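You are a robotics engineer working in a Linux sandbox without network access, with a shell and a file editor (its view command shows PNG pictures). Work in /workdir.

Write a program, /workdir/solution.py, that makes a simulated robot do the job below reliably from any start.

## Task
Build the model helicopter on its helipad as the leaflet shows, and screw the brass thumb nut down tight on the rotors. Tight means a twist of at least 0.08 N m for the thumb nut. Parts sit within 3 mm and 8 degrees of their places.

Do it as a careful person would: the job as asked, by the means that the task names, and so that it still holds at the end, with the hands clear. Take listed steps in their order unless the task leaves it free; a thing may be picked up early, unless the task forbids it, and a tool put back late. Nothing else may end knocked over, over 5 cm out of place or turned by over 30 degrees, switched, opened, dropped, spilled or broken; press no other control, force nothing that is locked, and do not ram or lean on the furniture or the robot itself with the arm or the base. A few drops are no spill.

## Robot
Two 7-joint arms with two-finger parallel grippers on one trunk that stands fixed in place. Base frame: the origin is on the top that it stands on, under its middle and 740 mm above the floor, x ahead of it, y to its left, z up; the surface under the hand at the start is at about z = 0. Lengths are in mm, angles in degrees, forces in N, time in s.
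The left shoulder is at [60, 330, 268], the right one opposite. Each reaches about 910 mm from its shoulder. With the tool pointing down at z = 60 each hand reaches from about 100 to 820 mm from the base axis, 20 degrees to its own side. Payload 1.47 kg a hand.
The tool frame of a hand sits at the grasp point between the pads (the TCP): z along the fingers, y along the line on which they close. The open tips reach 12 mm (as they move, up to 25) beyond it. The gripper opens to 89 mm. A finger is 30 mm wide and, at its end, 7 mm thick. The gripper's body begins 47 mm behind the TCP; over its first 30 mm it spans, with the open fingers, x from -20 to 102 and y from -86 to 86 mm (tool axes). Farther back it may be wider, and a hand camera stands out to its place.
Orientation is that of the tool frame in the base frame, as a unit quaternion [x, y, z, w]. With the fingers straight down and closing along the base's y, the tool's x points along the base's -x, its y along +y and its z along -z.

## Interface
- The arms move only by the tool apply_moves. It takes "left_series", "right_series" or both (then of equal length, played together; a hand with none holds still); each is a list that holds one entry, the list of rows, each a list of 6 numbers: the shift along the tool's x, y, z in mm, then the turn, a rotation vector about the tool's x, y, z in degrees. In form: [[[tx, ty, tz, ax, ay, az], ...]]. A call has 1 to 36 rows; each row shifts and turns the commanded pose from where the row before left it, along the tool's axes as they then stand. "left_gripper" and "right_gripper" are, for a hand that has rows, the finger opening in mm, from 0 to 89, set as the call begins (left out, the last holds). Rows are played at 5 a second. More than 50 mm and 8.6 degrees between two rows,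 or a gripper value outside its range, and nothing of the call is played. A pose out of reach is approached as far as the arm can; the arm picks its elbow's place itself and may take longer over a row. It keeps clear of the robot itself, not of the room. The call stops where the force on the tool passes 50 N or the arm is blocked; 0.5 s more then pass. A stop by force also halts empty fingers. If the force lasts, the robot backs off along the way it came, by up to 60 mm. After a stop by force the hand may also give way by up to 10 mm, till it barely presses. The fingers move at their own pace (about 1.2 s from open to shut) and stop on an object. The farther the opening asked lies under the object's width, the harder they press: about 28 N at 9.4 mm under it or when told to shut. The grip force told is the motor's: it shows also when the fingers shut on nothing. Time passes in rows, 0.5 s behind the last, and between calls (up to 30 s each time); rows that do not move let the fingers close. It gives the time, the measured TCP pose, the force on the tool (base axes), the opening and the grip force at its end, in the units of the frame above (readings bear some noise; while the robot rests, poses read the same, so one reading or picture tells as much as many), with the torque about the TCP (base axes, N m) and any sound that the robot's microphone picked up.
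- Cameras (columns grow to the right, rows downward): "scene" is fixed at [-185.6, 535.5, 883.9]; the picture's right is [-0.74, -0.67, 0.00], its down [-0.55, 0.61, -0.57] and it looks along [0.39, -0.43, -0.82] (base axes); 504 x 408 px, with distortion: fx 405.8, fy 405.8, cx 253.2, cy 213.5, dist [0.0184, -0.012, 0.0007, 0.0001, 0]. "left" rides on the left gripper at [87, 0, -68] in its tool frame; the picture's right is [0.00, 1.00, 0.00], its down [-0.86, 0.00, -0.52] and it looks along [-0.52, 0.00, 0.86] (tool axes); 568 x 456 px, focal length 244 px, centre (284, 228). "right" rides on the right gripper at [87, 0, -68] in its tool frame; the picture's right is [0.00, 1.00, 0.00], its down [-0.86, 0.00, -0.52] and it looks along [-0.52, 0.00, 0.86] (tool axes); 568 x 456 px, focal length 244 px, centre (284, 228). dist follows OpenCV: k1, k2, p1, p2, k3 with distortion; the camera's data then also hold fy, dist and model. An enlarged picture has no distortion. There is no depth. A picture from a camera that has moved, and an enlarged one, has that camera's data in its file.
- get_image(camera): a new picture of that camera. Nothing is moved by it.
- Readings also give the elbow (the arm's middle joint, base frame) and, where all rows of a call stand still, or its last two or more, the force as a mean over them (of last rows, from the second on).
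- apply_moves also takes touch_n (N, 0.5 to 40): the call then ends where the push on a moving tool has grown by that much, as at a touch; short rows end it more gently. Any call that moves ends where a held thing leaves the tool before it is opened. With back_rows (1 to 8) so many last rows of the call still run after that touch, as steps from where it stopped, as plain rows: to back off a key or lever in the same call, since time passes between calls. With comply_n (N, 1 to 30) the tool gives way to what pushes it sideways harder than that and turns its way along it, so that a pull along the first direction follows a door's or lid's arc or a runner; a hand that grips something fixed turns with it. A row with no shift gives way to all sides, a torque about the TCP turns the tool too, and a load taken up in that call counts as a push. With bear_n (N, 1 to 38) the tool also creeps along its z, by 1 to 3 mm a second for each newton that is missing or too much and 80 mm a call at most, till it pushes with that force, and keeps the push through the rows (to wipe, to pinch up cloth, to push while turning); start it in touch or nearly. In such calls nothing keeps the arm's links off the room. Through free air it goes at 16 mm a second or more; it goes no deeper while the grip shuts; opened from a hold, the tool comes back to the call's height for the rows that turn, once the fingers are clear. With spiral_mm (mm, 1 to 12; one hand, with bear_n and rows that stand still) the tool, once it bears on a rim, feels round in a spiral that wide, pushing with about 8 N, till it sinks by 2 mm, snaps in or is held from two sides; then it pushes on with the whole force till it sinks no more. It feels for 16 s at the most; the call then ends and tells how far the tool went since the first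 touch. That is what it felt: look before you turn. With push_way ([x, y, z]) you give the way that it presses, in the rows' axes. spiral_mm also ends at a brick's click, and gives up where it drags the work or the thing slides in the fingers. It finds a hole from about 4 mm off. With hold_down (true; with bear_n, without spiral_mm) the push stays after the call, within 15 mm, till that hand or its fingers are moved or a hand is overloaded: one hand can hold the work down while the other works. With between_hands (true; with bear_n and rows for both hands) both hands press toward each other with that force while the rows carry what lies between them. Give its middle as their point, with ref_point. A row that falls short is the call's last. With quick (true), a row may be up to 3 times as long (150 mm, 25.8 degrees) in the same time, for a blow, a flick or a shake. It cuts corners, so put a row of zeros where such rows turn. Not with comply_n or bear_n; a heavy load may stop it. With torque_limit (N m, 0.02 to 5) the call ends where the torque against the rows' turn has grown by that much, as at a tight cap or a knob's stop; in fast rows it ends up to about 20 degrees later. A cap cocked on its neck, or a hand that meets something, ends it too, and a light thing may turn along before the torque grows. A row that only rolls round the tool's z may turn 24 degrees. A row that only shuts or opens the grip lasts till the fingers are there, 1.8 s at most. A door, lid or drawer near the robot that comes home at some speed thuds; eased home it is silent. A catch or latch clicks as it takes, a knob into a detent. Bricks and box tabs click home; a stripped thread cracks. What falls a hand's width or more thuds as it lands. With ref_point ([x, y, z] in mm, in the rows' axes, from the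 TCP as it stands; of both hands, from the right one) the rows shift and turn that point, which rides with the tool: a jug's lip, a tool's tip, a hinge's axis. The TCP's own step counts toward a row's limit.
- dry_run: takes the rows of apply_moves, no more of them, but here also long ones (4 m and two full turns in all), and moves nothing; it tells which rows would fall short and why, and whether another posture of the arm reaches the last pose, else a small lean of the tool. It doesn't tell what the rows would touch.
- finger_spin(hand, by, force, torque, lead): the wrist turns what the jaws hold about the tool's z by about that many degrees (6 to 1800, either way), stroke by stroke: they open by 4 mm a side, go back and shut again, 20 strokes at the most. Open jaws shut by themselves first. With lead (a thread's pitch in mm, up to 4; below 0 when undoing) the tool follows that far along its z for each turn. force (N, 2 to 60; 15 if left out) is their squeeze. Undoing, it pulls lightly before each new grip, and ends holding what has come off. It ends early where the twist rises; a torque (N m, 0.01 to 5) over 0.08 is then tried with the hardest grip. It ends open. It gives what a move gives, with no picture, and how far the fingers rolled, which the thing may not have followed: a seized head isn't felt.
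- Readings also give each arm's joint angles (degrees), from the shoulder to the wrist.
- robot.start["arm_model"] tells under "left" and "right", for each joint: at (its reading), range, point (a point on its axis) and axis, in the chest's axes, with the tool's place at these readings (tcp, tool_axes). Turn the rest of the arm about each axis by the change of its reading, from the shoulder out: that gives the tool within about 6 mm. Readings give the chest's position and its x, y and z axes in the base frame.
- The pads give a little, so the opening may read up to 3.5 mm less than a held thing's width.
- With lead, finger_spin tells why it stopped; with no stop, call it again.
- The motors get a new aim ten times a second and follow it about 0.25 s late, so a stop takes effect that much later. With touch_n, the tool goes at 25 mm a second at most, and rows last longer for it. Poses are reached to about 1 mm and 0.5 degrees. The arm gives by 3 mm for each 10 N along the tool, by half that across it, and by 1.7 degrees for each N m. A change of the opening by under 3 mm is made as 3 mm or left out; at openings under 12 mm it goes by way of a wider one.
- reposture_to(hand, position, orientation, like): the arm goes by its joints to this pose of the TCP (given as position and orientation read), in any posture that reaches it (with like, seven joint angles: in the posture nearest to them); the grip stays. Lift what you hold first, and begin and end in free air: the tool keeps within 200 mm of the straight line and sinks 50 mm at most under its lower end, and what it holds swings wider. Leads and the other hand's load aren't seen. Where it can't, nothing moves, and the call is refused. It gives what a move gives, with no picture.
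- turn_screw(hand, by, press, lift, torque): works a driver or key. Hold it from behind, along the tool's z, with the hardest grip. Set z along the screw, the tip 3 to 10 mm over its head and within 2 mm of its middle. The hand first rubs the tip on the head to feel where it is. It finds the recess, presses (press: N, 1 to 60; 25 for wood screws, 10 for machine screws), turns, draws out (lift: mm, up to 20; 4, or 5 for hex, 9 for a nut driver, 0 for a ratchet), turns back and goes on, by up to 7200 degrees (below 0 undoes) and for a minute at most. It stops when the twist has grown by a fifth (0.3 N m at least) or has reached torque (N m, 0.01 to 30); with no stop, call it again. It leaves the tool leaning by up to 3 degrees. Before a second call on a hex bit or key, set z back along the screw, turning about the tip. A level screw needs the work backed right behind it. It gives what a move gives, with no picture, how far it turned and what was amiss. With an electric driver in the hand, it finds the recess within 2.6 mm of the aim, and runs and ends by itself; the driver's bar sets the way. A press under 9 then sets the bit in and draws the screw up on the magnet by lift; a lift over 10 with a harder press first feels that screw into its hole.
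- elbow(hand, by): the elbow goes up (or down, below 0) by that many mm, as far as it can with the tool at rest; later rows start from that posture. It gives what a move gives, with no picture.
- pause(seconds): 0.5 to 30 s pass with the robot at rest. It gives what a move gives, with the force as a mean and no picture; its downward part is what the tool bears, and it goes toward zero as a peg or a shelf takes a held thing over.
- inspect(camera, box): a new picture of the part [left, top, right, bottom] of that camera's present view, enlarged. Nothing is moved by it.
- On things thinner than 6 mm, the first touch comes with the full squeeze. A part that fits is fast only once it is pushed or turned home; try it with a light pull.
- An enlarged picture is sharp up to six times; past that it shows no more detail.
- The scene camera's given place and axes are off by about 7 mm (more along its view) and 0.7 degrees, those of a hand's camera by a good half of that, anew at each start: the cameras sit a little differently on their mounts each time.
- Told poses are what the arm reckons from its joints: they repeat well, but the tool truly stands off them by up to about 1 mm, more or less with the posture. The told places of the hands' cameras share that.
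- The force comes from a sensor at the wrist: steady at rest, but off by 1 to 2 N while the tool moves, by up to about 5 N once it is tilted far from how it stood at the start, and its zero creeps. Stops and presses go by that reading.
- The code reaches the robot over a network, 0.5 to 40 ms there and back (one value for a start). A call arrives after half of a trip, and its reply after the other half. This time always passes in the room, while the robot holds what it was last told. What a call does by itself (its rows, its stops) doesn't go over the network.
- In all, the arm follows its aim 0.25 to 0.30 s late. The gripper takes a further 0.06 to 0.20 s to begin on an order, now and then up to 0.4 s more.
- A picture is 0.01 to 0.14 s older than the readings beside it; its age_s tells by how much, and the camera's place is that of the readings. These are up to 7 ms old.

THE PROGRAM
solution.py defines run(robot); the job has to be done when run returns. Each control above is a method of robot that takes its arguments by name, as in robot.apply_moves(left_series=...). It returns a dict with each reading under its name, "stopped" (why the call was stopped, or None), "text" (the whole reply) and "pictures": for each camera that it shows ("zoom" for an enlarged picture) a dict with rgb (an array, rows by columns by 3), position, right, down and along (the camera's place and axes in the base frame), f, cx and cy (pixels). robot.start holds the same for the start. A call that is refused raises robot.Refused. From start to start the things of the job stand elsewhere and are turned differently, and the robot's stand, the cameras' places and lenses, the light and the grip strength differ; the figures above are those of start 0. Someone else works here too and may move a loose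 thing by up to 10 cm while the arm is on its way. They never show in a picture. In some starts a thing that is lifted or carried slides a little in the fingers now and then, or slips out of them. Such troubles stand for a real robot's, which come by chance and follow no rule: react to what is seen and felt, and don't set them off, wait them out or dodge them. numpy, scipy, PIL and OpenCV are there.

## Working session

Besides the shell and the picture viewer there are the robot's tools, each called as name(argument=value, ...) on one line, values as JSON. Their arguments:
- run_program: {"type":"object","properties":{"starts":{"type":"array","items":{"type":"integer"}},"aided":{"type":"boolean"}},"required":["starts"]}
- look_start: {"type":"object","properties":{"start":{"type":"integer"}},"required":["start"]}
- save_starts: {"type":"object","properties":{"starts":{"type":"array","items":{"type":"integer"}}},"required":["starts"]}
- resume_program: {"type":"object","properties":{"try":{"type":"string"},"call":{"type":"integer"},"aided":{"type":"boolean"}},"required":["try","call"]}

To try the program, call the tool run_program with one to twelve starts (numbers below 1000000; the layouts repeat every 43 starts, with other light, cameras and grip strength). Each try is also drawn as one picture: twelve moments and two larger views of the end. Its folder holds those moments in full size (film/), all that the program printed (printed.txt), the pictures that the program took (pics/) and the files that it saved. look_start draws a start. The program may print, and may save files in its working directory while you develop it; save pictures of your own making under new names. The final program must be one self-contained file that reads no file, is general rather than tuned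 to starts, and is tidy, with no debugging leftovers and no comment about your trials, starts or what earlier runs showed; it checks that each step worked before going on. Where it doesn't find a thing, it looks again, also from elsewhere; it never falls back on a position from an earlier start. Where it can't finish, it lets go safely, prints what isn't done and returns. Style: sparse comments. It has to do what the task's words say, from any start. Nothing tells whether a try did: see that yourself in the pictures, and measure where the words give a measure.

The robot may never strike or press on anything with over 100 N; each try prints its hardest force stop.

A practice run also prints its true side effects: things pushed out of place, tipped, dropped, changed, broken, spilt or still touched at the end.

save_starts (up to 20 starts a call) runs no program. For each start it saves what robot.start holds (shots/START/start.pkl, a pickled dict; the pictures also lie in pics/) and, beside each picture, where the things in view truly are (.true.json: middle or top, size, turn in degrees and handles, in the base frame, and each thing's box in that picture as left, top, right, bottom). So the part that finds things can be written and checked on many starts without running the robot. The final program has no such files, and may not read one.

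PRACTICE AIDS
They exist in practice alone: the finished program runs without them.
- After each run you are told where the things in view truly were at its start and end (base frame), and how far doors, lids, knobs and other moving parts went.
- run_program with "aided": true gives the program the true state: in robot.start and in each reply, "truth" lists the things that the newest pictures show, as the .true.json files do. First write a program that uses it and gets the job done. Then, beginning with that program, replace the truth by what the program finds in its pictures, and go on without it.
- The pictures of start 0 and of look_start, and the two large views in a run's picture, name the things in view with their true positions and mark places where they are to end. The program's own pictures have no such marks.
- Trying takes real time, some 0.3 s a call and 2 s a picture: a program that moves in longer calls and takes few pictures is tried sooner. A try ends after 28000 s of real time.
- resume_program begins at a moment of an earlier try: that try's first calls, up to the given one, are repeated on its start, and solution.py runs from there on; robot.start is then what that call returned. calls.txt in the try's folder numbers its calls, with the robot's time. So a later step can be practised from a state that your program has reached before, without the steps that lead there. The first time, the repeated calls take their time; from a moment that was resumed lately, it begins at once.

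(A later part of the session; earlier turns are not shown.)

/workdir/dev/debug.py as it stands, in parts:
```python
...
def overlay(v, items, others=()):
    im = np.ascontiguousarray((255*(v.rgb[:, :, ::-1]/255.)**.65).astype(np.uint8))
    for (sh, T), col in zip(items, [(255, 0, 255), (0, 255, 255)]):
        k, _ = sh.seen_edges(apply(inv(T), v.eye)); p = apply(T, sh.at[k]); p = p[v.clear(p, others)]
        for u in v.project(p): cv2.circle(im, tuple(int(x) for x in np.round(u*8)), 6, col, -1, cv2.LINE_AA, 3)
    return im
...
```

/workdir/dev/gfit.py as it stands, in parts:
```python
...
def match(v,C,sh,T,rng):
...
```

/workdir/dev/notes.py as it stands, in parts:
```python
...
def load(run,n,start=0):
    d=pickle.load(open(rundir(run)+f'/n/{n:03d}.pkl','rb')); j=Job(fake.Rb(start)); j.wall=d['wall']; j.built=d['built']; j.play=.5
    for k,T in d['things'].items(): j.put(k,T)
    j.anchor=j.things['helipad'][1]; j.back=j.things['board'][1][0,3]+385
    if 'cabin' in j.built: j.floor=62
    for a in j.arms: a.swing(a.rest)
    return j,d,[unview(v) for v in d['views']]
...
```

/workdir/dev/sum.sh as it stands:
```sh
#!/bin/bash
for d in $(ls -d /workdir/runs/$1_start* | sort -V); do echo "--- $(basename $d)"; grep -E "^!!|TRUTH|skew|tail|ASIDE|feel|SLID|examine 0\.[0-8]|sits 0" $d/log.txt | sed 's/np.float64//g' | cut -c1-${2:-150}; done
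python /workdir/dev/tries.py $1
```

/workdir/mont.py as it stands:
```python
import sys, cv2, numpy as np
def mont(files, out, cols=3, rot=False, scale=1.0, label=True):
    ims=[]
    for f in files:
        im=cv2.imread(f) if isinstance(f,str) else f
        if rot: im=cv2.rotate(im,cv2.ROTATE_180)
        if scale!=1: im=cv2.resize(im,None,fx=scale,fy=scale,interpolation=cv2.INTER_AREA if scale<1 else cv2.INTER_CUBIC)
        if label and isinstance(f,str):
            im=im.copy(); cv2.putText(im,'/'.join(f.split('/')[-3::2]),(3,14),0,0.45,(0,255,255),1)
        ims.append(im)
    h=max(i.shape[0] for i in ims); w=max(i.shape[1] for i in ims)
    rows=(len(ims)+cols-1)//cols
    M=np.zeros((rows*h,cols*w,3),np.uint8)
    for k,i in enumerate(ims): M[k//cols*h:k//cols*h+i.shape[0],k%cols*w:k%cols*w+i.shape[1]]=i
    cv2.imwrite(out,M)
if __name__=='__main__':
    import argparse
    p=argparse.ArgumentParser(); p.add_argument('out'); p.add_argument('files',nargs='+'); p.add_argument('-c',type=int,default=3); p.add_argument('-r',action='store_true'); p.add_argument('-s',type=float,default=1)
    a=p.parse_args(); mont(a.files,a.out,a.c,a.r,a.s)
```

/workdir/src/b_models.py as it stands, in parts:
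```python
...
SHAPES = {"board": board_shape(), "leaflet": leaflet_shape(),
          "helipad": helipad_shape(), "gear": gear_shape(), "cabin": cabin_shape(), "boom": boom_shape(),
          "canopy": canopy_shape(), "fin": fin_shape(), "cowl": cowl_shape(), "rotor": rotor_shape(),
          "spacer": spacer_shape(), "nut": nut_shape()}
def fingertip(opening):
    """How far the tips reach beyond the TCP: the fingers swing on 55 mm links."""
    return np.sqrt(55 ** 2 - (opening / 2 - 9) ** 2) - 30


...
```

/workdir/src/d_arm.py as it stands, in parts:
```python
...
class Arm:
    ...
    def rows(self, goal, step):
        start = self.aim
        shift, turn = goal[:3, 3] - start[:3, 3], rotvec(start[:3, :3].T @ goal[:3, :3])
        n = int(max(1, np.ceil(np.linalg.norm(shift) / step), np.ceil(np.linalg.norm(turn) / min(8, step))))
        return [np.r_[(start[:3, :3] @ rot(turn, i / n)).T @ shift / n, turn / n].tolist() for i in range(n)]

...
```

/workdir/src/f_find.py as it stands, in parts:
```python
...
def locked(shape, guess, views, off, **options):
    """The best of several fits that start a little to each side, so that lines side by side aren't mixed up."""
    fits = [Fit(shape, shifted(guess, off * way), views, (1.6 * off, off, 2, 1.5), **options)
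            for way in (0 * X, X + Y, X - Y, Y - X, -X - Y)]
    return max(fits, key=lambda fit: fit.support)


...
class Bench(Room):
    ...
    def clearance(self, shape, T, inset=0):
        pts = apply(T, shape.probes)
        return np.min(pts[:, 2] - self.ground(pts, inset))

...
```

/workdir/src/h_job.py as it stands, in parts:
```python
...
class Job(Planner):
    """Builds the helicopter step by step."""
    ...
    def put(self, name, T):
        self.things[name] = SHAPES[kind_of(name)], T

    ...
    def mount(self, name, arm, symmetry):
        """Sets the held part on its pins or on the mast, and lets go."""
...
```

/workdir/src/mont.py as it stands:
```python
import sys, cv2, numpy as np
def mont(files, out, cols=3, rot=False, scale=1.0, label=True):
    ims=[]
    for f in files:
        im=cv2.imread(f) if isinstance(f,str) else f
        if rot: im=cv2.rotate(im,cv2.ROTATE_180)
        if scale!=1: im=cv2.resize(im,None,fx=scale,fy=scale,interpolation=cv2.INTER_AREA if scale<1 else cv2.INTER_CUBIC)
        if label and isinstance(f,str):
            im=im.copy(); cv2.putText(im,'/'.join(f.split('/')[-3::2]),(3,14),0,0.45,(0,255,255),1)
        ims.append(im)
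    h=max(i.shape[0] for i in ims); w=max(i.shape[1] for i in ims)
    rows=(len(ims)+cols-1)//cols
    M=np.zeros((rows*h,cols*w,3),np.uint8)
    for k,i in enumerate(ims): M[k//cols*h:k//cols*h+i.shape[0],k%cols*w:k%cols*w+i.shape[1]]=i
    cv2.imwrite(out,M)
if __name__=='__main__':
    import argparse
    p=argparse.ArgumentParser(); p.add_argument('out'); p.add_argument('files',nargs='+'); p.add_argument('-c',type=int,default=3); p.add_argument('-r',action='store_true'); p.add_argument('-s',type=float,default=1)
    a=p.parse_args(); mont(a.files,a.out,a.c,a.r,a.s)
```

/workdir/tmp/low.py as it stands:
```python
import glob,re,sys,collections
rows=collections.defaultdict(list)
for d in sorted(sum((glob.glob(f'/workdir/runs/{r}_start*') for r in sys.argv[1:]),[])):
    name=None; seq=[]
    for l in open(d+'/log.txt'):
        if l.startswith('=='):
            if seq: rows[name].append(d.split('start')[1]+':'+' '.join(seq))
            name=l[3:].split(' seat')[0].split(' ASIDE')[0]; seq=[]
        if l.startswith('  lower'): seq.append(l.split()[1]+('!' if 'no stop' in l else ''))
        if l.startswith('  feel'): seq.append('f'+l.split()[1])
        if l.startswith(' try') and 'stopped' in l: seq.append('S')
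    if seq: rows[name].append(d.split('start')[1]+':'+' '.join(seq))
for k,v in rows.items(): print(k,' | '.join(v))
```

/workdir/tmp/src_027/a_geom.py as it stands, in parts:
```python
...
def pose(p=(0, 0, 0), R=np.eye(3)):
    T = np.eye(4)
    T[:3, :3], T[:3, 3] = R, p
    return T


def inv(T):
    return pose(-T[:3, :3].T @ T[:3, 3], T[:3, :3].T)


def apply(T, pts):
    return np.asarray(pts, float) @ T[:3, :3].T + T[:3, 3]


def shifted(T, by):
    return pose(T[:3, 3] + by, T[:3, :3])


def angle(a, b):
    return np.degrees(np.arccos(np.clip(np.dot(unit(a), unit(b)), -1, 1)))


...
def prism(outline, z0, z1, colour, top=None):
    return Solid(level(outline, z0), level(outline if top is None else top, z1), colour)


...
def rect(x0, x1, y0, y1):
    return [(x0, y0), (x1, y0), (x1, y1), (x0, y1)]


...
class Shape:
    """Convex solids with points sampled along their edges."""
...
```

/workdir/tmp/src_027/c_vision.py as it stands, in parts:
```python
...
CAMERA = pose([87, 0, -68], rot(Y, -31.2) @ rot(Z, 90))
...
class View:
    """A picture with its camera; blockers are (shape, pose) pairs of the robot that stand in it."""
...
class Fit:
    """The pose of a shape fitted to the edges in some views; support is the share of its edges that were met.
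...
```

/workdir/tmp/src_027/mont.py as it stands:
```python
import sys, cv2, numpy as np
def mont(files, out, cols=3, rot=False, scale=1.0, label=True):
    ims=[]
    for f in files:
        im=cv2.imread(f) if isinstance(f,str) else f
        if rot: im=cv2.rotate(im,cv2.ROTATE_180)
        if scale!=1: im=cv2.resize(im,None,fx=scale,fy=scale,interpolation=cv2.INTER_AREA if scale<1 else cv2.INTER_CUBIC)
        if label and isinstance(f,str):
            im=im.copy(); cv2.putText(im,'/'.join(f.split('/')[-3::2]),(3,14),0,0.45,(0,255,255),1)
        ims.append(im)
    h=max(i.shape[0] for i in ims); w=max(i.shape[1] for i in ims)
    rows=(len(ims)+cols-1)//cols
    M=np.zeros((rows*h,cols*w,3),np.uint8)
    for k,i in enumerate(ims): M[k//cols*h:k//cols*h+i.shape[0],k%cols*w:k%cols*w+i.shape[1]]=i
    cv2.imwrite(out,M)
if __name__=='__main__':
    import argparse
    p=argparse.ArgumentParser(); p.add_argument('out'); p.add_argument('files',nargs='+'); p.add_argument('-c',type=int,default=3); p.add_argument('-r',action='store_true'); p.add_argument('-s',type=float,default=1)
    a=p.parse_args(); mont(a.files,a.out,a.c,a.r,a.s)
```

```bash
cd /workdir; for s in 31 32 33 34 35 36; do echo "-- $s"; grep -h "TRUTH\|skew\|^tail\|rocked\|pushed\|!!\|ASIDE\|crowded" runs/040_start$s/log.txt | sed 's/np.float64//g' | cut -c1-200; done; python tmp/low.py 040 | cut -c1-200
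```

```text
-- 31
!! the gear isn't where it was
rocked 0.03 [-0.3 -0.1 -0.9] [-0.1  0.1  0.1]
rocked 0.03 [-0.   0.1 -0. ] [0.1 0.  0. ]
!! the cowl isn't where it was
!! the cowl isn't where it was
rocked 0.04 [ 0.2 -0.2  1. ] [-0.5  0.6  0.1]
pushed 0.06 [ 0.  -0.1 -0.4] [ 0.1 -0.4  0. ]
pushed 0.08 [ 0.2 -0.8 -1.1] [ 0.  -0.1  0.3]
rocked 0.17 [-0.5 -1.5 -3.7] [ 0.1  0.1 -0.3]
skew [(0.2), (-0.4)]
skew [(0.2), (1.7)]
tail 1.3
TRUTH 10 gear 1.1/0; cabin 0.6/1; canopy 1.3/1; boom 1.4/-1; fin 1.8/-1; cowl 1.0/1; rotor 0.9/2; d rotor 0.9/1; spacer 0.9/0; nut 0.3/0 clock 885.1
-- 32
!! the cowl isn't where it was
skew [(-0.6), (-0.1)]
skew [(0.7), (1.6)]
tail 1.1
TRUTH 10 gear 0.6/0; cabin 1.0/1; canopy 1.4/1; boom 0.6/-1; fin 1.7/-1; cowl 0.9/0; rotor 0.9/0; d rotor 1.0/1; spacer 1.0/0; nut 0.9/0 clock 765.6
-- 33
!! the right arm was stopped: stopped (right hand): the held thing left the tool; the commanded pose is now the measured one
!! the cabin didn't come up with the hand
!! the left arm was stopped: stopped (left hand): the held thing left the tool; the commanded pose is now the measured one
!! the canopy isn't where it was
!! the nut didn't come up with the hand
skew [(-2.8), (0.1)]
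skew [(-0.5), (0.8)]
skew [(0.9), (2.5)]
tail -1.1
TRUTH 9 gear 0.4/0; cabin 0.7/1; canopy 0.3/2; boom 1.1/0; fin 1.6/1; cowl 1.0/1; d rotor 0.5/3; rotor 0.6/1; nut 0.7/0 clock 934.9
-- 34
== fin ASIDE r c138/79 w30+16 lean 31>50 s-4 d-0.8 at [ 164.2 -473.4    9.1] 319.6
skew [(-2.3), (6.9)]
skew [(-0.0), (1.2)]
skew [(1.4), (3.0)]
tail -0.2
TRUTH 9 gear 0.2/1; cabin 0.5/1; canopy 0.6/1; boom 0.8/0; cowl 0.6/2; rotor 0.8/2; d rotor 1.3/3; nut 0.5/0; fin 0.3/0 clock 900.3
-- 35
== canopy ASIDE r c36/17 w34+16 lean 10>10 s-0 d3.0 at [ 276.5 -444.5    8. ] 231.8
skew [(-0.8), (-1.0)]
skew [(1.1), (0.4)]
tail 0.1
rocked 0.03 [-0.5  0.2  0.4] [-0.4  0.4 -0.1]
TRUTH 9 gear 0.4/0; cabin 0.7/1; canopy 0.5/1; boom 1.0/-1; fin 0.3/0; cowl 0.5/1; rotor 1.4/1; d rotor 1.7/1; nut 0.8/0 clock 788.1
-- 36
skew [(-0.5), (3.5)]
skew [(-0.3), (0.8)]
skew [(-0.3), (2.9)]
tail -0.0
TRUTH 9 gear 0.2/0; cabin 0.4/1; canopy 0.8/2; boom 0.7/0; fin 0.7/0; cowl 0.9/2; rotor 0.7/2; d rotor 0.9/3; nut 0.9/0 clock 756.0
gear 31:0.8 | 32:0.8 | 33:0.3 | 34:0.5 | 35:0.1 | 36:0.8
cabin 31:1.0 | 32:0.7 | 33:0.3 | 34:0.6 | 35:8.9 9.7 10.9 0.7 | 36:0.4
boom 31:7.3 7.0 -0.6 | 32:0.6 | 33:0.4 | 34:0.8 | 35:6.6 0.3 | 36:0.4
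canopy 31:0.5! | 32:-0.6! | 33:0.7 | 34:-0.7! | 35:-0.5! | 36:0.4
cowl 31:1.0 | 32:0.4 | 33:-3.2! | 34:54.6 f0.5 | 35:0.1 | 36:0.1
fin 31:0.7 | 32:-0.7! | 33:-0.5! | 34:-0.3! | 35:0.5 | 36:7.1 7.3 -0.8!
rotor 31:38.4 f0.3 | 32:-0.5 | 33:37.4 f-0.7 | 34:52.0 38.0 f-0.3 | 35:51.5 -0.2 | 36:51.3 51.3 -1.0
spacer 31:39.0 25.3 f1.0 | 32:24.8 f0.2 | 33:24.7 f0.3 | 34:1.4 | 35:0.9 | 36:24.2 f0.0
second rotor 31:13.0 f0.4 | 32:25.7 -0.1 | 33:-0.1 | 34:11.9 12.0 11.8 12.1 f11.9 12.1 f12.3 12.0 -0.6 | 35:12.1 f-0.3 | 36:-0.7
nut 31:1.0 | 32:-0.3 | 33:-0.2 | 34:-0.4 | 35:5.9 0.0 | 36:-0.1
```

```bash
cd /workdir && cut -c1-170 runs/040_start31/log.txt | sed -n '/== cowl/,/checkpoint cowl/p;/checkpoint fin/,/checkpoint spacer/p'; echo; cut -c1-170 runs/040_start33/log.txt | sed -n '/== cowl/,/checkpoint cowl/p'; echo;  cut -c1-170 runs/040_start34/log.txt | sed -n '/== second/,/checkpoint second/p'
```

```text
== cowl seat l c18/2 w34+16 lean 0>0 s0 d6.0 at [ 314.7 -197.2    8. ] 353.0
#47 follow cowl s0.50 c0.76 n220 d[-1.1  0.5  0. ] r[-0.   0.   0.9]
#48 follow cowl s0.43 c0.54 n215 d[-0.6  0.7  0. ] r[ 0. -0. -1.]
!! the cowl isn't where it was
#49 examine 1.25 cowl s0.95 c0.84 n517 [0.96, 0.93] at [ 314.8 -196.    16. ] tilt 0
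== cowl seat l c18/2 w34+16 lean 0>0 s0 d6.0 at [ 314.8 -196.     8. ] 378.9
#50 follow cowl s0.47 c0.79 n218 d[0.1 0.1 0. ] r[-0.  -0.  -0.1]
#51 follow cowl s0.41 c0.60 n213 d[ 0.2 -0.1  0. ] r[-0.   0.  -0.2]
!! the cowl isn't where it was
#52 examine 1.24 cowl s0.95 c0.82 n519 [0.97, 0.93] at [ 313.3 -196.9   16. ] tilt 0
== cowl seat r c20/2 w34+16 lean 0>0 s0 d6.0 at [ 313.3 -196.9    8. ] 398.6
#53 follow cowl s0.92 c0.78 n221 d[ 1.2 -0.1 -0. ] r[ 0.  -0.  -0.4]
#54 follow cowl s0.88 c0.57 n217 d[ 0.  -0.1 -0. ] r[ 0.  -0.   0.1]
grip cowl [-0.4 -0.6  0.7] 34.0 34
#55 gripped cowl s0.85 c0.51 n189 d[-0.1  0.5 -0.8] r[0.1 0.4 0.3]
#56 SLID 0.37 cowl s0.86 c0.56 n190 d[ 0.3 -0.1 -4.4] r[-0.3  0.9 -0.3]
#57 pad  s0.82 c0.00 n512 d[-0.2 -0.  -0.4] r[ 0.1  0.  -0. ]
#58 held cowl s0.86 c0.66 n189 d[ 0.  0. -0.] r[-0.1  0.  -0.1]
#59 pad  s0.81 c0.00 n985 [0.81, 0.8] d[-0.  -0.1 -0. ] r[ 0.  0. -0.]
 try 0 [-0.1  0.1  0. ] None
  lower 1.0 [ 0.2 -0.7  1. ] [0.6 0.5] stopped in row 2
#60 pad  s0.79 c0.00 n540 d[0.  0.6 0.1] r[-0.  -0.1  0. ]
#61 sits 1.23 cowl s0.94 c0.79 n159 d[ 0.4  0.1 -0.1] r[-0.5  0.4  0. ]
checkpoint cowl 440.5 cpu 68
checkpoint fin 486.3 cpu 73
#76 examine 1.01 rotor s0.77 c0.64 n762 [0.82, 0.73] at [385.3 141.   15. ] tilt 0
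== rotor seat l c4/2 w22+16 lean 0>0 s0 d6.0 at [385.3 141.    8. ] 492.0
#77 follow rotor s0.78 c0.65 n325 d[-0.6 -1.8  0. ] r[-0.   0.   0.1]
#78 follow rotor s0.76 c0.69 n308 d[ 0.5 -1.   0. ] r[-0.  0. -0.]
grip rotor [-0.   0.   0.2] 21.9 22
#79 gripped rotor s0.88 c0.74 n174 d[0.9 0.1 0.2] r[-0.3 -0.7 -0.4]
#80 SLID 0.81 rotor s0.91 c0.64 n167 d[-3.9  0.1  3.7] r[0.  1.4 0.4]
#81 pad  s0.82 c0.00 n485 d[0.9 2.1 0.5] r[-0.1  0.3 -0. ]
#82 held rotor s0.92 c0.63 n170 d[-0. -0.  0.] r[ 0.   0.  -0.1]
#83 pad  s0.82 c0.00 n983 [0.82, 0.82] d[-0.1 -0.2  0.1] r[ 0.1 -0.1 -0. ]
 try 0 [0.6 0.  0. ] None
  lower 38.4 [0.1 0.2 0.3] [-0.2 -0.6] stopped in row 8
  feel 0.3 [-0.7  0.4] stopped in row 3 (left hand): it sank and bears again, or is held from two sides; the commanded pose is now the measured one
#84 pad  s0.82 c0.00 n560 d[-0.2  0.2  0.3] r[-0.1 -0.2 -0. ]
#85 sits 1.14 rotor s0.91 c0.56 n287 d[-0.2  0.4  0.4] r[ 0.  -0.4  0.3]
checkpoint rotor 532.2 cpu 78
== spacer seat l c37/19 w16+16 lean 10>10 s-11 d4.5 at [287.4 400.4   8. ] 532.2
#86 follow spacer s0.66 c0.44 n170 d[-0.4 -2.3  0. ] r[ 0.  -0.  -0.3]
#87 follow spacer s0.52 c0.34 n161 d[-0.7  0.1  0. ] r[ 0.  -0.  -0.7]
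grip spacer [-0.1 -0.4  0. ] 14.8 16
#88 gripped spacer s0.59 c0.33 n117 d[-0.7  0.2  0.3] r[-0.2  2.3 -0. ]
#89 SLID 0.59 spacer s0.93 c0.35 n136 d[-4.2  0.1  4.4] r[ 0.2 -2.6 -0. ]
pushed 0.06 [ 0.  -0.1 -0.4] [ 0.1 -0.4  0. ]
#90 pad  s0.84 c0.00 n776 d[-1.7 -1.2 -0.3] r[ 0.1 -0.2 -0. ]
#91 held spacer s0.92 c0.37 n136 d[-0.  0.  0.] r[ 0.  0. -0.]
#92 pad  s0.85 c0.00 n1451 [0.86, 0.84] d[-0.2 -0.1 -0.2] r[ 0.1 -0.2  0. ]
 try 0 [-0.3 -0.4  0. ] None
  lower 39.0 [ 0.2 -0.6 -0.4] [ 0.4 -0.2] stopped in row 3
#93 held spacer s0.92 c0.37 n136 d[-0. -0.  0.] r[-0.  0.  0.]
#94 pad  s0.85 c0.00 n2132 [0.86, 0.85, 0.85] d[ 0.1 -0.   0. ] r[ 0. -0.  0.]
 try 1 [ 0.4 -0.5 -0. ] None
  lower 25.3 [ 0.4 -0.9 -0.7] [-0.7  0.3] stopped in row 8
  feel 1.0 [-1.   0.1] stopped in row 3 (left hand): it sank and bears again, or is held from two sides; the commanded pose is now the measured one
#95 pad  s0.86 c0.00 n752 d[ 0.2 -0.1  0.2] r[0.  0.2 0. ]
#96 sits 1.10 spacer s0.84 c0.65 n143 d[-0.4  0.2  0.1] r[ 0.2 -0.2 -0.2]
checkpoint spacer 580.9 cpu 85

== cowl seat r c12/2 w34+16 lean 0>2 s0 d6.0 at [ 337.4 -176.     8. ] 393.0
#54 follow cowl s0.93 c0.78 n220 d[-0.3  0.7  0. ] r[ 0. -0.  0.]
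#55 follow cowl s0.91 c0.71 n215 d[0.1 0.  0. ] r[ 0.  -0.  -0.1]
grip cowl [ 0.6 -0.5  0.3] 34.0 34
#56 gripped cowl s0.86 c0.65 n181 d[-0.9  0.4  0.3] r[ 0.3 -0.7 -0.2]
#57 held cowl s0.87 c0.54 n167 d[-0.1 -0.   0. ] r[-0.   0.1  0.2]
#58 pad  s0.88 c0.00 n502 d[-0.1 -0.2 -0.4] r[ 0.1 -0.1 -0.1]
#59 held cowl s0.84 c0.55 n167 d[ 0. -0.  0.] r[-0.1 -0.1 -0.1]
#60 pad  s0.90 c0.00 n944 [0.88, 0.91] d[ 0.1 -0.1  0.2] r[ 0. -0.  0.]
 try 0 [ 0.  -0.1 -0. ] None
  lower -3.2 [-0.5  0.2  2. ] [-0.5  0.7] no stop
#61 pad  s0.90 c0.00 n516 d[-0.1  0.2 -0.2] r[-0. -0.  0.]
#62 sits 1.29 cowl s0.95 c0.92 n158 d[-0.3  0.1  0. ] r[-0.2 -0.3 -0.2]
checkpoint cowl 432.7 cpu 47

== second rotor seat l c14/2 w22+16 lean 0>0 s0 d6.0 at [ 347.8 -325.1    8. ] 524.5
#88 follow second rotor s0.77 c0.77 n324 d[-0.7 -0.   0. ] r[ 0. -0. -0.]
#89 follow second rotor s0.73 c0.67 n310 d[0.3 0.1 0. ] r[ 0.  0. -0.]
grip second rotor [-0.5 -0.7 -0. ] 22.0 22
#90 gripped second rotor s0.87 c0.49 n178 d[1.3 0.5 0.1] r[-0.3 -1.  -0.3]
#91 held second rotor s0.89 c0.63 n181 d[ 0.4 -0.   0. ] r[-0.   0.1  0.2]
#92 pad  s0.74 c0.00 n557 d[-0.4 -0.4 -0.3] r[0.  0.  0.1]
#93 held second rotor s0.87 c0.62 n184 d[0. 0. 0.] r[-0.   0.1  0. ]
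#94 pad  s0.76 c0.00 n1094 [0.74, 0.77] d[0.  0.1 0. ] r[-0.  0.  0.]
 try 0 [-0.4  0.1  0. ] None
  lower 11.9 [ 0.  -0.3  0.2] [ 0.2 -1. ] stopped in row 9
  lower 12.0 [ 0.2 -0.5  0.4] [-0.  -0.7] stopped in row 3
  lower 11.8 [ 0.1 -0.5  0.5] [-0.1 -1. ] stopped in row 3
  lower 12.1 [-0.2 -0.8  0.7] [0.5 0.2] stopped in row 3
  feel 11.9 [1.4 0.1] None
  lower 12.1 [-0.5 -0.7  1.2] [0.9 0.5] stopped in row 3
  feel 12.3 [1.3 0.8] None
  lower 12.0 [ 0.  -0.5  0.6] [ 0.2 -0.5] stopped in row 4
  lower -0.6 [-0.1 -0.2  0.1] [ 0.3 -1. ] stopped in row 6
#95 pad  s0.72 c0.00 n636 d[0.3 0.1 0.1] r[ 0.1  0.1 -0.1]
#96 sits 1.19 second rotor s0.85 c0.93 n294 d[0.1 0.2 0.1] r[-0.   0.2  7.1]
checkpoint second rotor 611.1 cpu 55
```

```bash
cd /workdir && cat > tmp/cal1.py <<'EOF'
import sys,glob,re,pickle; sys.path.insert(0,'/workdir/dev')
from notes import *
for d in sorted(glob.glob('runs/03[6-9]_*')+glob.glob('runs/04*')):
    try: cp=pickle.load(open(d+'/cp_helipad.pkl','rb'))
    except: continue
    side=None; S={'l':[], 'r':[]}
    for l in open(d+'/log.txt'):
        m=re.match(r'== .* (seat|ASIDE) (l|r) ',l)
        if m: side=m[2]
        m=re.match(r'#\d+ follow (cowl|spacer|nut|gear|cabin|rotor|second rotor|boom) s([\d.]+)',l)
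        if m and float(m[2])>.38: S[side].append(float(m[2]))
    print(d[5:], ' '.join(f"{s} {M[:3,3].round(1)} {np.median(S[s]) if S[s] else 0:.2f} |" for s,M in zip('lr',cp['mounts'])), cp['anchor'][:3,3].round(1))
EOF
python tmp/cal1.py; ls runs/040_start31/pics | head -40; head -60 runs/040_start31/calls.txt | cut -c1-150
```

```text
037_start12 l [ 3.4 -0.6 11.6] 0.85 | r [ 3.2  0.7 -5.9] 0.84 | [229.3 -55.9   8. ]
037_start15 l [-0.9  2.2 -3.2] 0.81 | r [2.  1.9 1.2] 0.90 | [ 256.4 -118.2    8.1]
037_start16 l [-2.   5.3 -3.5] 0.86 | r [ 0.4  3.7 10.9] 0.86 | [203.2  65.5   7.3]
037_start18 l [ 2.3 -0.2  3.3] 0.92 | r [ 0.2  2.  -7.2] 0.87 | [199.1  50.2   7.5]
037_start19 l [2.7 0.2 3.7] 0.88 | r [ 3.9 -1.4 -5.8] 0.85 | [189.5 -93.4   7.5]
037_start20 l [ 0.4 -2.   4.3] 0.85 | r [-1.8  0.4  2.5] 0.83 | [196.9 -41.3   6.7]
038_start21 l [0.1 4.7 2.1] 0.86 | r [ 4.1 -0.5 -1.9] 0.86 | [234.3  27.    6.4]
038_start22 l [2.5 0.9 1.8] 0.85 | r [ 0.2  1.1 -5.5] 0.92 | [225.3   5.1   7.5]
038_start23 l [1.6 3.  3.4] 0.82 | r [-2.9  2.2 -3.3] 0.84 | [183.7  41.3   7.2]
038_start24 l [ 0.1  0.4 -5.2] 0.81 | r [ 4.1 -0.7  7. ] 0.84 | [223.2 -16.    7.9]
038_start25 l [0.9 1.2 0.7] 0.87 | r [ 0.3 -1.   4.5] 0.83 | [212.   80.2   6.2]
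038_start26 l [ 1.9  3.3 -1.7] 0.89 | r [  0.8   4.8 -10.1] 0.88 | [169.7 -21.    7.2]
039_start22 l [2.5 1.1 1.5] 0.81 | r [ 0.2  1.2 -5.2] 0.91 | [225.4   5.1   7.9]
039_start24 l [ 0.1 -0.  -4.8] 0.83 | r [ 3.9 -0.7  7. ] 0.87 | [223.1 -16.1   7.4]
039_start27 l [-5.1  0.4  2. ] 0.88 | r [2.8 3.6 6.8] 0.86 | [262.7 -83.1   7.8]
039_start28 l [ 0.9 -1.3 -9.2] 0.88 | r [1.7 0.5 0.4] 0.78 | [264.7 -37.9   6.4]
039_start29 l [-0.6  2.9 -8.9] 0.94 | r [-3.  -2.7 -6. ] 0.79 | [215.9  -4.6   7.9]
039_start30 l [ 3.9  3.6 -0. ] 0.79 | r [ 0.5 -1.1  5.9] 0.83 | [222.8 -98.1   6.4]
040_start31 l [ 0.   0.9 -0. ] 0.65 | r [ 3.3  4.6 -4. ] 0.89 | [207.2  95.5  11.6]
040_start32 l [2.3 0.3 3.3] 0.88 | r [-2.1  4.8 -2.1] 0.78 | [279.6 -67.    8.3]
040_start33 l [ 2.7 -0.8 -6.4] 0.89 | r [ 1.4 -1.7  5.6] 0.87 | [196.7  40.7   6. ]
040_start34 l [ 0.9  1.6 -4.3] 0.80 | r [-1.9  1.4 -3.8] 0.80 | [176.7 -87.4   8.5]
040_start35 l [-1.2 -2.7 -4.2] 0.88 | r [-1.6 -0.5 -1.9] 0.84 | [247.5 -72.5   7.5]
040_start36 l [ 1.2 -3.7  6.9] 0.95 | r [-2.1  2.8  1.5] 0.79 | [201.4 -23.4   7.7]
000_left.json
000_left.png
000_right.json
000_right.png
000_scene.json
000_scene.png
008_zoom.json
008_zoom.png
009_zoom.json
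009_zoom.png
010_zoom.json
010_zoom.png
011_zoom.json
011_zoom.png
012_zoom.json
012_zoom.png
013_zoom.json
013_zoom.png
019_zoom.json
019_zoom.png
020_zoom.json
020_zoom.png
021_zoom.json
021_zoom.png
022_zoom.json
022_zoom.png
023_zoom.json
023_zoom.png
024_zoom.json
024_zoom.png
028_zoom.json
028_zoom.png
033_zoom.json
033_zoom.png
038_zoom.json
038_zoom.png
041_zoom.json
041_zoom.png
047_zoom.json
047_zoom.png
1 3.6 s reposture_to
2 7.1 s reposture_to
3 10.6 s reposture_to
4 11.4 s apply_moves
5 12.4 s pause
6 12.4 s inspect
7 12.4 s inspect
8 12.5 s inspect
9 12.5 s inspect
10 12.5 s inspect
11 12.6 s inspect
12 16.5 s reposture_to
13 20.3 s reposture_to
14 21.1 s apply_moves
15 22.1 s pause
16 22.2 s inspect
17 22.2 s inspect
18 22.2 s inspect
19 22.2 s inspect
20 22.3 s inspect
21 22.3 s inspect
22 29.0 s reposture_to
23 30.0 s pause
24 30.1 s inspect
25 33.2 s reposture_to
26 36.1 s reposture_to
27 37.2 s pause
28 37.2 s inspect
29 38.7 s reposture_to
30 40.1 s reposture_to
31 41.2 s pause
32 41.2 s inspect
33 44.3 s reposture_to
34 45.3 s pause
35 45.4 s inspect
36 47.7 s reposture_to
37 49.4 s reposture_to
38 51.1 s reposture_to
39 52.1 s pause
40 52.2 s inspect
41 56.7 s reposture_to
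42 57.7 s pause
43 57.7 s inspect
44 59.5 s reposture_to
45 60.6 s pause
46 60.6 s inspect
47 65.0 s reposture_to
48 66.1 s pause
49 66.1 s inspect
50 86.1 s reposture_to
51 87.6 s reposture_to
52 87.6 s dry_run
53 88.8 s apply_moves
54 89.8 s pause
55 89.8 s inspect
56 93.8 s apply_moves
57 95.7 s apply_moves
58 96.8 s pause
59 96.8 s inspect
60 97.9 s pause
```

```bash
cd /workdir && ls runs/040_start31/pics | sed -n 40,50p; cat runs/040_start31/pics/047_zoom.json; cat dev/fake.py; cat > tmp/q3.py <<'EOF'
import sys; sys.path.insert(0,'/workdir/dev')
from notes import *
ims=[cv2.imread(f) for f in sorted(glob.glob('/workdir/runs/040_start31/pics/0*_zoom.png'))[12:20]]
mont([cv2.resize(i,None,fx=.75,fy=.75) for i in ims],'/workdir/tmp/a.png',4)
EOF
python tmp/q3.py
```

```text
047_zoom.png
051_zoom.json
051_zoom.png
054_zoom.json
054_zoom.png
058_zoom.json
058_zoom.png
065_zoom.json
065_zoom.png
070_zoom.json
070_zoom.png
{"position": [283.0, 93.9, 323.2], "right": [0.0009, -1.0, -0.0005], "down": [-0.8582, -0.0012, 0.5133], "along": [-0.5133, 0.0, -0.8582], "f": 486.6, "cx": 283.0, "cy": 404.2, "age_s": 0.11}import pickle,sys,json,numpy as np
sys.path[:0]=['/workdir/src','/workdir/dev']
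from d_arm import *
class Rb:
    class Refused(Exception): pass
    def __init__(s,n):
        s.start=pickle.load(open(f'/workdir/shots/{n}/start.pkl','rb')); s.rd=dict(s.start); s.n=0
        s.start['truth']=[t for c in ('scene','left','right') for t in json.load(open(f'/workdir/shots/{n}/pics/000_{c}.true.json'))['things']]
        s.arms={k:Arm(s,k,s.rd) for k in ('left','right')}
    def put(s,side,q,T,dt):
        s.rd.update({f'{side}_joint angles':list(q),f'{side}_position':T[:3,3].tolist(),f'{side}_orientation':Rotation.from_matrix(T[:3,:3]).as_quat().tolist(),'stopped':None}); s.rd['clock']+=dt; s.n+=1
        return dict(s.rd)
    def reposture_to(s,hand,position,orientation,like):
        return s.put(hand,like,pose(position,Rotation.from_quat(orientation).as_matrix()),.7+np.abs(s.arms[hand].joints-like).max()/50)
    def apply_moves(s,**k):
        side='left' if 'left_series' in k else 'right'; a=s.arms[side]; T=a.tool; q=a.joints
        for r in k[side+'_series'][0]:
            T=T@pose(r[:3],rot(r[3:])); q2=a.solve(T,q); q=q if q2 is None else q2
        if side+'_gripper' in k: s.rd[side+'_gripper_width']=k[side+'_gripper']
        return s.put(side,q,T,.5+.2*len(k[side+'_series'][0]))
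    def inspect(s,camera,box):
        C=s.arms[camera].tool@CAMERA; k=568/(box[2]-box[0])
        p=dict(rgb=np.zeros((456,568,3),np.uint8),f=FOCAL*k,cx=(284-box[0])*k,cy=(228-box[1])*k,position=C[:3,3],right=C[:3,0],down=C[:3,1],along=C[:3,2])
        return dict(pictures={'zoom':p,camera:p})
    def get_image(s,camera): return s.inspect(camera if camera!='scene' else 'left',[0,0,568,456])|({'pictures':{'scene':0}} if camera=='scene' else {})

    def pause(s,seconds): return dict(s.rd)
```

View /workdir/tmp/a.png

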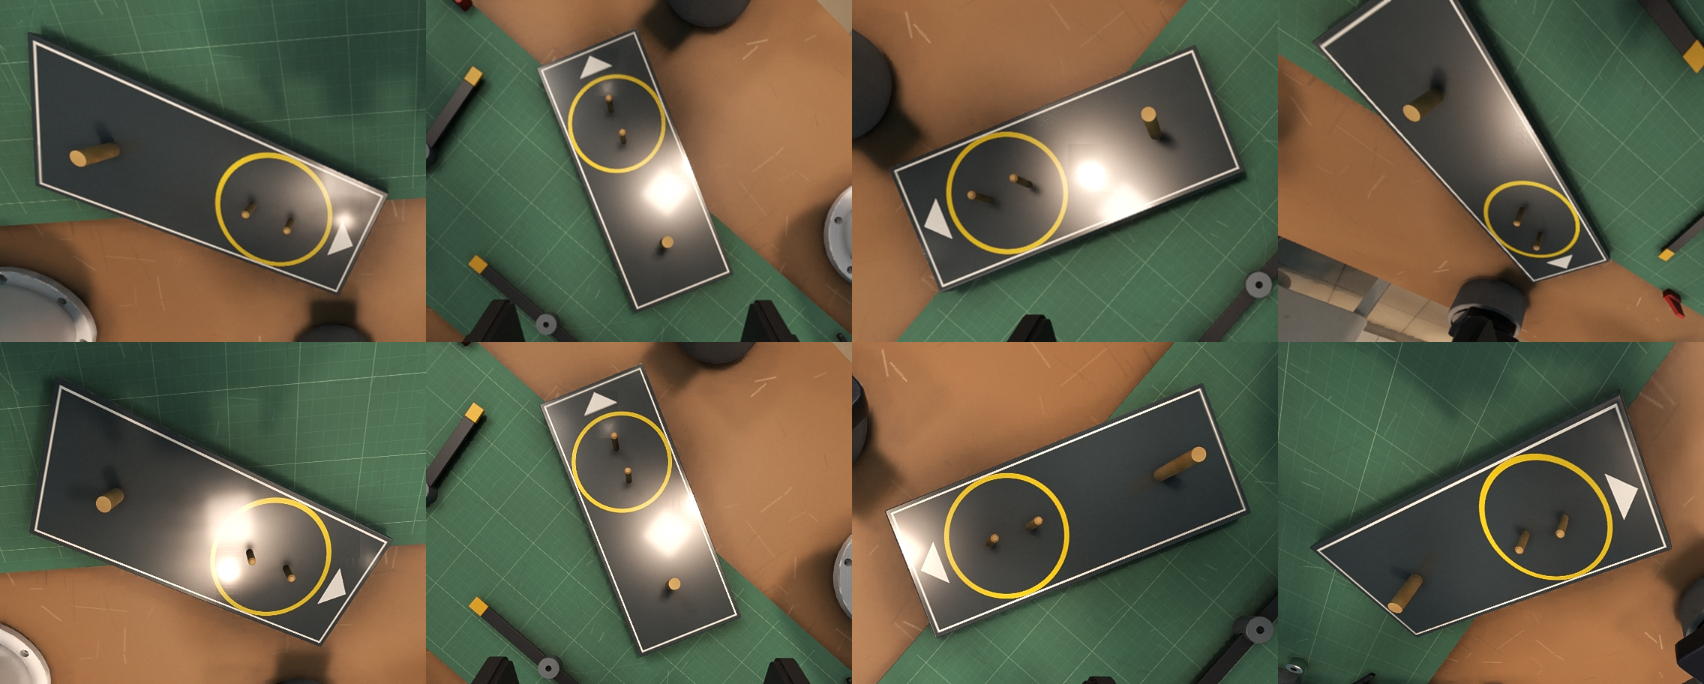

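```bash
cd /workdir && cat > tmp/cal2.py <<'EOF'
import sys,glob,json,pickle; sys.path.insert(0,'/workdir/dev')
from notes import *
def view(f):
    p=json.load(open(f[:-3]+'json')); p['rgb']=cv2.imread(f)[:,:,::-1].copy(); return View(p)
for d in sys.argv[1:]:
    cp=pickle.load(open(d+'/cp_helipad.pkl','rb')); fs=sorted(glob.glob(d+'/pics/[0-9]*_zoom.png'),key=lambda f:int(f.split('/')[-1].split('_')[0]))[12:20]
    out=d[-7:]
    for name,ff in (('r',fs[:4]),('l',fs[4:])):
        j=Job(fake.Rb(0)); j.put('board',cp['things']['board']); shape,T=SHAPES['helipad'],cp['things']['helipad']
        views=[view(f) for f in ff]
        singles=[locked(shape,Fit(shape,T,[v],(14,9,6),(10,10,3,2,2,2)).pose,[v],2.5,spread=(10,10,6,2,2,2)) for v in views]
        matches=[f.edges[0] for f in singles if f.support>.5]; views=[e.view for e in matches]
        first=Fit(shape,T,views,(30,10,4,2),calibrate=True,matches=matches)
        c=j.clearance(shape,first.pose,2); spread=(20,20,.5,20,20,20)
        second=Fit(shape,shifted(first.pose,-Z*c),views,(10,4,2),spread,calibrate=True,matches=matches)
        final=Fit(shape,second.pose,views,(1.5,1.2,1),spread,calibrate=True)
        M=first.mount@second.mount@final.mount
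        out+=f" | {name}{len(views)} z{first.pose[2,3]:.1f} c{c:.1f} >{final.pose[2,3]:.1f} tilt{angle(final.pose[:3,2],Z):.1f} m{first.mount[:3,3].round(1)}>{M[:3,3].round(1)} off{np.abs(first.offsets).max():.1f}>{np.abs(final.offsets).max():.1f}"
    print(out,flush=True)
EOF
timeout 570 python tmp/cal2.py runs/040_* runs/039_* runs/038_start2[156]
```

```text
start31 | r4 z8.2 c-0.1 >8.5 tilt0.5 m[ 3.3  4.3 -4.6]>[ 3.4  4.6 -4.6] off0.2>0.1 | l4 z11.0 c2.6 >9.1 tilt0.2 m[ 0.2  0.7 -0.1]>[ 0.3 -0.   1.6] off0.2>0.4
start32 | r4 z8.6 c-0.1 >8.6 tilt0.6 m[-2.   4.3 -2.4]>[-2.1  4.7 -2.3] off0.3>0.4 | l4 z7.9 c-0.5 >8.1 tilt0.4 m[ 2.4 -0.   2.8]>[2.3 0.1 2.7] off0.2>0.2
start33 | r4 z7.3 c-0.9 >7.8 tilt2.0 m[ 1.2 -1.8  4.7]>[ 1.2 -1.6  4.2] off0.2>0.2 | l4 z5.6 c-2.7 >7.6 tilt2.1 m[ 2.8 -1.  -6.3]>[ 2.8 -0.4 -8.3] off0.3>0.3
start34 | r4 z8.7 c0.4 >8.5 tilt0.3 m[-1.8  1.2 -4.1]>[-1.8  1.2 -3.8] off0.3>0.3 | l4 z7.4 c-1.1 >8.2 tilt0.4 m[ 0.6  0.8 -4. ]>[ 0.8  1.3 -4.6] off0.2>0.2
start35 | r4 z8.1 c-0.4 >8.4 tilt0.4 m[-1.6 -0.9 -1.6]>[-1.7 -0.7 -1.8] off0.1>0.1 | l4 z7.5 c-1.1 >8.2 tilt0.3 m[-1.4 -2.6 -4.7]>[-1.4 -2.6 -5.4] off0.2>0.3
start36 | r4 z8.9 c0.3 >8.6 tilt0.4 m[-2.1  2.6  1.3]>[-2.1  2.6  1.5] off0.2>0.2 | l4 z7.6 c-0.7 >7.9 tilt0.2 m[ 1.  -3.9  6.5]>[ 1.  -3.8  6.2] off0.3>0.3
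start22 | r4 z7.5 c-0.9 >8.4 tilt0.2 m[ 0.1  0.9 -4.9]>[ 0.   1.  -5.7] off0.1>0.1 | l4 z8.3 c-0.3 >8.4 tilt0.3 m[2.  1.  0.7]>[2.4 1.5 0.7] off0.3>0.2
start24 | r4 z8.3 c-0.7 >8.6 tilt2.2 m[ 3.7 -0.7  5.7]>[ 4.  -0.4  5.6] off0.3>0.3 | l4 z7.0 c-2.1 >8.5 tilt2.1 m[ 0.4 -0.2 -5. ]>[ 0.3  0.2 -6.4] off0.4>0.4
start27 | r4 z8.5 c0.1 >8.4 tilt0.2 m[2.8 3.3 6.6]>[2.9 3.4 6.8] off0.2>0.2 | l4 z7.7 c-1.0 >8.2 tilt0.4 m[-4.8  0.3  1.6]>[-5.   0.5  1.1] off0.2>0.2
start28 | r4 z8.6 c0.1 >8.6 tilt0.4 m[1.8 0.2 0.5]>[1.8 0.3 0.6] off0.2>0.2 | l4 z5.8 c-2.8 >7.8 tilt0.4 m[  1.3  -1.3 -10.6]>[  0.9  -0.9 -12.6] off0.3>0.4
start29 | r4 z8.3 c-0.2 >8.6 tilt0.3 m[-2.9 -2.9 -5.7]>[-3.  -2.8 -6. ] off0.3>0.3 | l4 z7.3 c-1.1 >8.3 tilt0.4 m[-0.5  2.6 -9. ]>[-0.6  3.2 -9.8] off0.2>0.2
start30 | r4 z8.0 c-0.5 >8.3 tilt0.5 m[ 0.5 -1.2  5.1]>[ 0.3 -1.1  4.9] off0.3>0.2 | l4 z6.1 c-2.6 >7.5 tilt0.5 m[ 3.9  3.2 -0.4]>[ 3.8  3.8 -1.7] off0.3>0.4
start21 | r4 z8.5 c0.1 >8.4 tilt0.3 m[ 4.2 -0.6 -2.5]>[ 4.3 -0.6 -2.4] off0.2>0.2 | l4 z6.1 c-2.4 >7.7 tilt0.4 m[0.1 5.2 1.6]>[-0.1  5.7  0.2] off0.4>0.6
start25 | r4 z7.4 c-1.0 >8.2 tilt1.3 m[ 0.3 -1.3  4.1]>[ 0.2 -1.1  3.5] off0.1>0.1 | l4 z6.4 c-2.0 >7.9 tilt1.4 m[ 0.6  1.  -0.1]>[ 0.9  2.  -1.2] off0.4>0.5
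start26 | r4 z7.6 c-1.1 >8.7 tilt0.4 m[  0.7   4.2 -11. ]>[  0.5   4.6 -12. ] off0.3>0.2 | l4 z6.7 c-1.8 >8.0 tilt0.6 m[ 1.8  2.9 -1.8]>[ 1.9  3.5 -2.8] off0.2>0.3
```

```bash
cd /workdir && grep -n "def hand_shape" -B12 -A32 src/b_models.py; python - <<'EOF'
import cv2,numpy as np
a=[cv2.imread(f'/workdir/runs/040_start{s}/pics/000_{c}.png')[200:] for s,c in((31,'left'),(31,'right'),(33,'left'),(33,'right'))]
im=np.vstack([np.hstack(a[:2]),np.hstack(a[2:])]); im=(255*(im/255.)**.55).astype(np.uint8)
cv2.imwrite('/workdir/tmp/a.png',cv2.resize(im,None,fx=1.5,fy=1.5,interpolation=cv2.INTER_CUBIC))
EOF
```

```text
111-SHAPES = {"board": board_shape(), "leaflet": leaflet_shape(),
112-          "helipad": helipad_shape(), "gear": gear_shape(), "cabin": cabin_shape(), "boom": boom_shape(),
113-          "canopy": canopy_shape(), "fin": fin_shape(), "cowl": cowl_shape(), "rotor": rotor_shape(),
114-          "spacer": spacer_shape(), "nut": nut_shape()}
115-
116-
117-def fingertip(opening):
118-    """How far the tips reach beyond the TCP: the fingers swing on 55 mm links."""
119-    return np.sqrt(55 ** 2 - (opening / 2 - 9) ** 2) - 30
120-
121-
122-@functools.lru_cache(maxsize=None)
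123:def hand_shape(opening, without=None):
124-    tip, y = fingertip(opening), opening / 2
125-    solids = [prism(rect(-20, 20, -52, 52), -77, -47, "hand"), prism(rect(-43, 43, -64, 64), -160, -77, "hand"),
126-              prism(rect(68, 102, -24, 24), -98, -55, "camera")]
127-    for s in (-1, 1):
128-        solids += [prism(rect(-15, 15, s * y, s * (y + 7)), tip - 48, tip, "finger"),
129-                   prism(rect(-13, 13, s * (y + 7), s * (y + 27)), tip - 48, tip - 13, "hand",
130-                         rect(-13, 13, s * (y + 7), s * (y + 13))),
131-                   prism(rect(-19, 19, s * 10, s * max(50, y + 42)), -77, tip - 46, "hand",
132-                         rect(-19, 19, s * (y + 3), s * (y + 36)))]
133-    return Shape([s for s in solids if s.colour != without], step=6)
```

View /workdir/tmp/a.png

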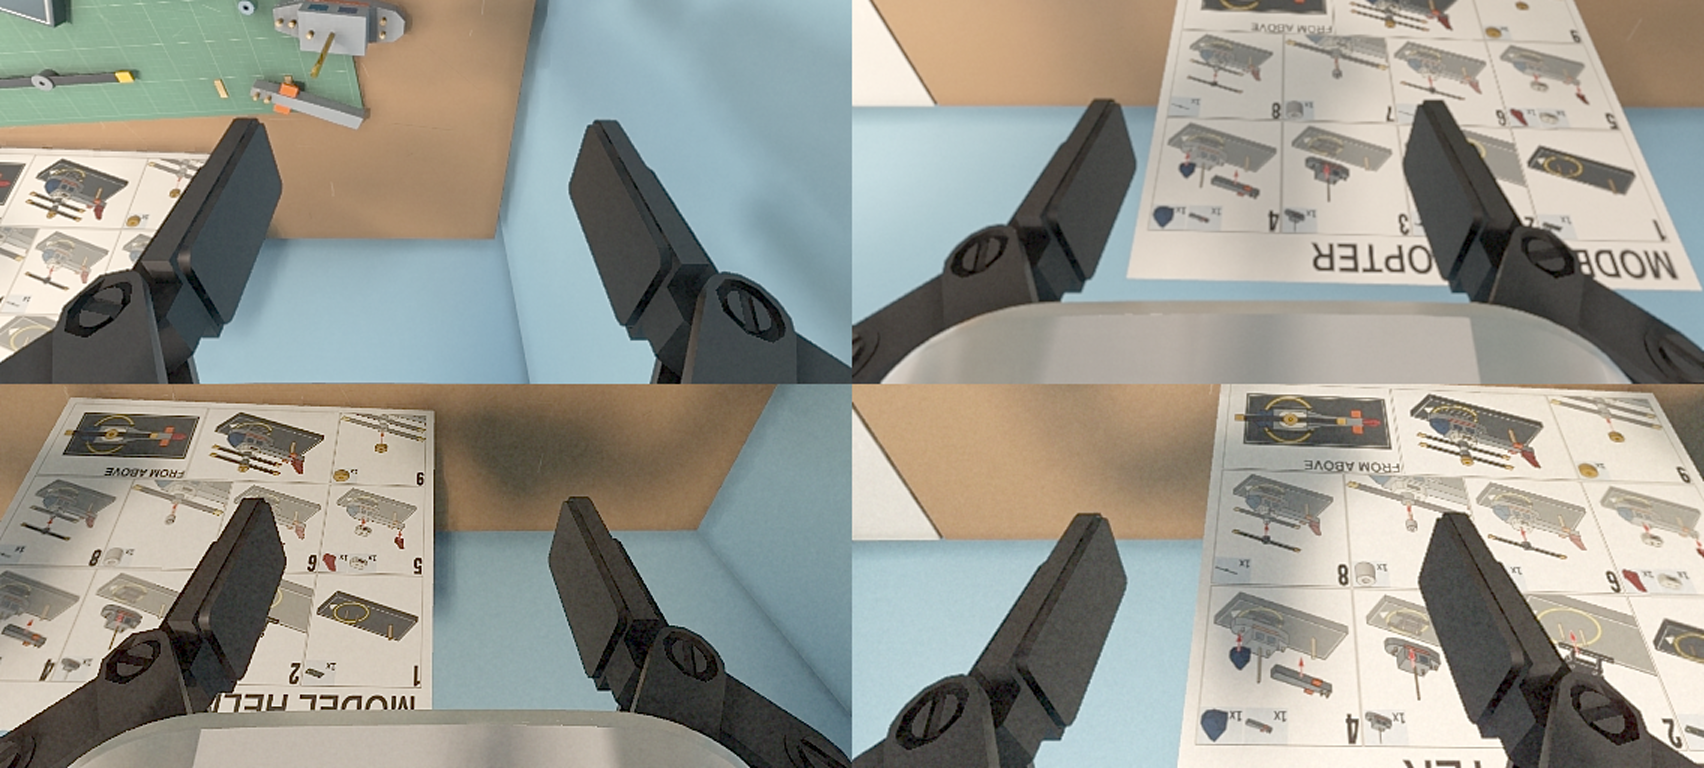

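```bash
cd /workdir && cat > tmp/cal3.py <<'EOF'
import sys,glob,json,pickle; sys.path.insert(0,'/workdir/dev')
from notes import *
def view(f):
    p=json.load(open(f[:-3]+'json')); p['rgb']=cv2.imread(f)[:,:,::-1].copy(); return View(p)
w=88.8; tip=fingertip(w); y=w/2
jaws=Shape([prism(rect(-15,15,s*y,s*(y+7)),tip-36,tip,"hand") for s in (-1,1)])
ims=[]; rows=[]
for d in sorted(glob.glob('runs/03[6-9]_*')+glob.glob('runs/04*')):
    cp=pickle.load(open(d+'/cp_helipad.pkl','rb')); out=d[-11:]
    for side,M in zip(('left','right'),cp['mounts']):
        v=view(d+f'/pics/000_{side}.png'); v.camera=CAMERA
        fits=[Fit(jaws,pose(CAMERA[:3,2]*dz),[v],(8,5,3,2,1.2,.8),(6,6,6,.5,.5,.5),pivot=CAMERA[:3,3]) for dz in (-8,0,8)]
        f=max(fits,key=lambda f:f.support)
        m=inv(CAMERA)@inv(f.pose)@CAMERA
        mid=apply(inv(CAMERA)@f.pose,jaws.middle); mid2=apply(inv(CAMERA@M),jaws.middle)
        out+=f" | {side[0]} s{f.support:.2f} m{m[:3,3].round(1)} cal{M[:3,3].round(1)} d{(mid2-mid).round(1)}"
        rows.append((side=='left',*(mid2-mid)))
        if len(ims)<4: ims.append(cv2.resize(overlay(v,[(jaws,f.pose)])[240:,90:480],None,fx=2,fy=2))
    print(out,flush=True)
r=np.array(rows)
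for k in (0,1): print(k,np.median(r[r[:,0]==k,1:],0),r[r[:,0]==k,1:].std(0))
mont(ims,'/workdir/tmp/a.png',2)
EOF
timeout 570 python tmp/cal3.py
```

```text
Traceback (most recent call last):
  File "/workdir/tmp/cal3.py", line 9, in <module>
    cp=pickle.load(open(d+'/cp_helipad.pkl','rb')); out=d[-11:]
                   ~~~~^^^^^^^^^^^^^^^^^^^^^^^^^^
FileNotFoundError: [Errno 2] No such file or directory: 'runs/036_start12/cp_helipad.pkl'
```

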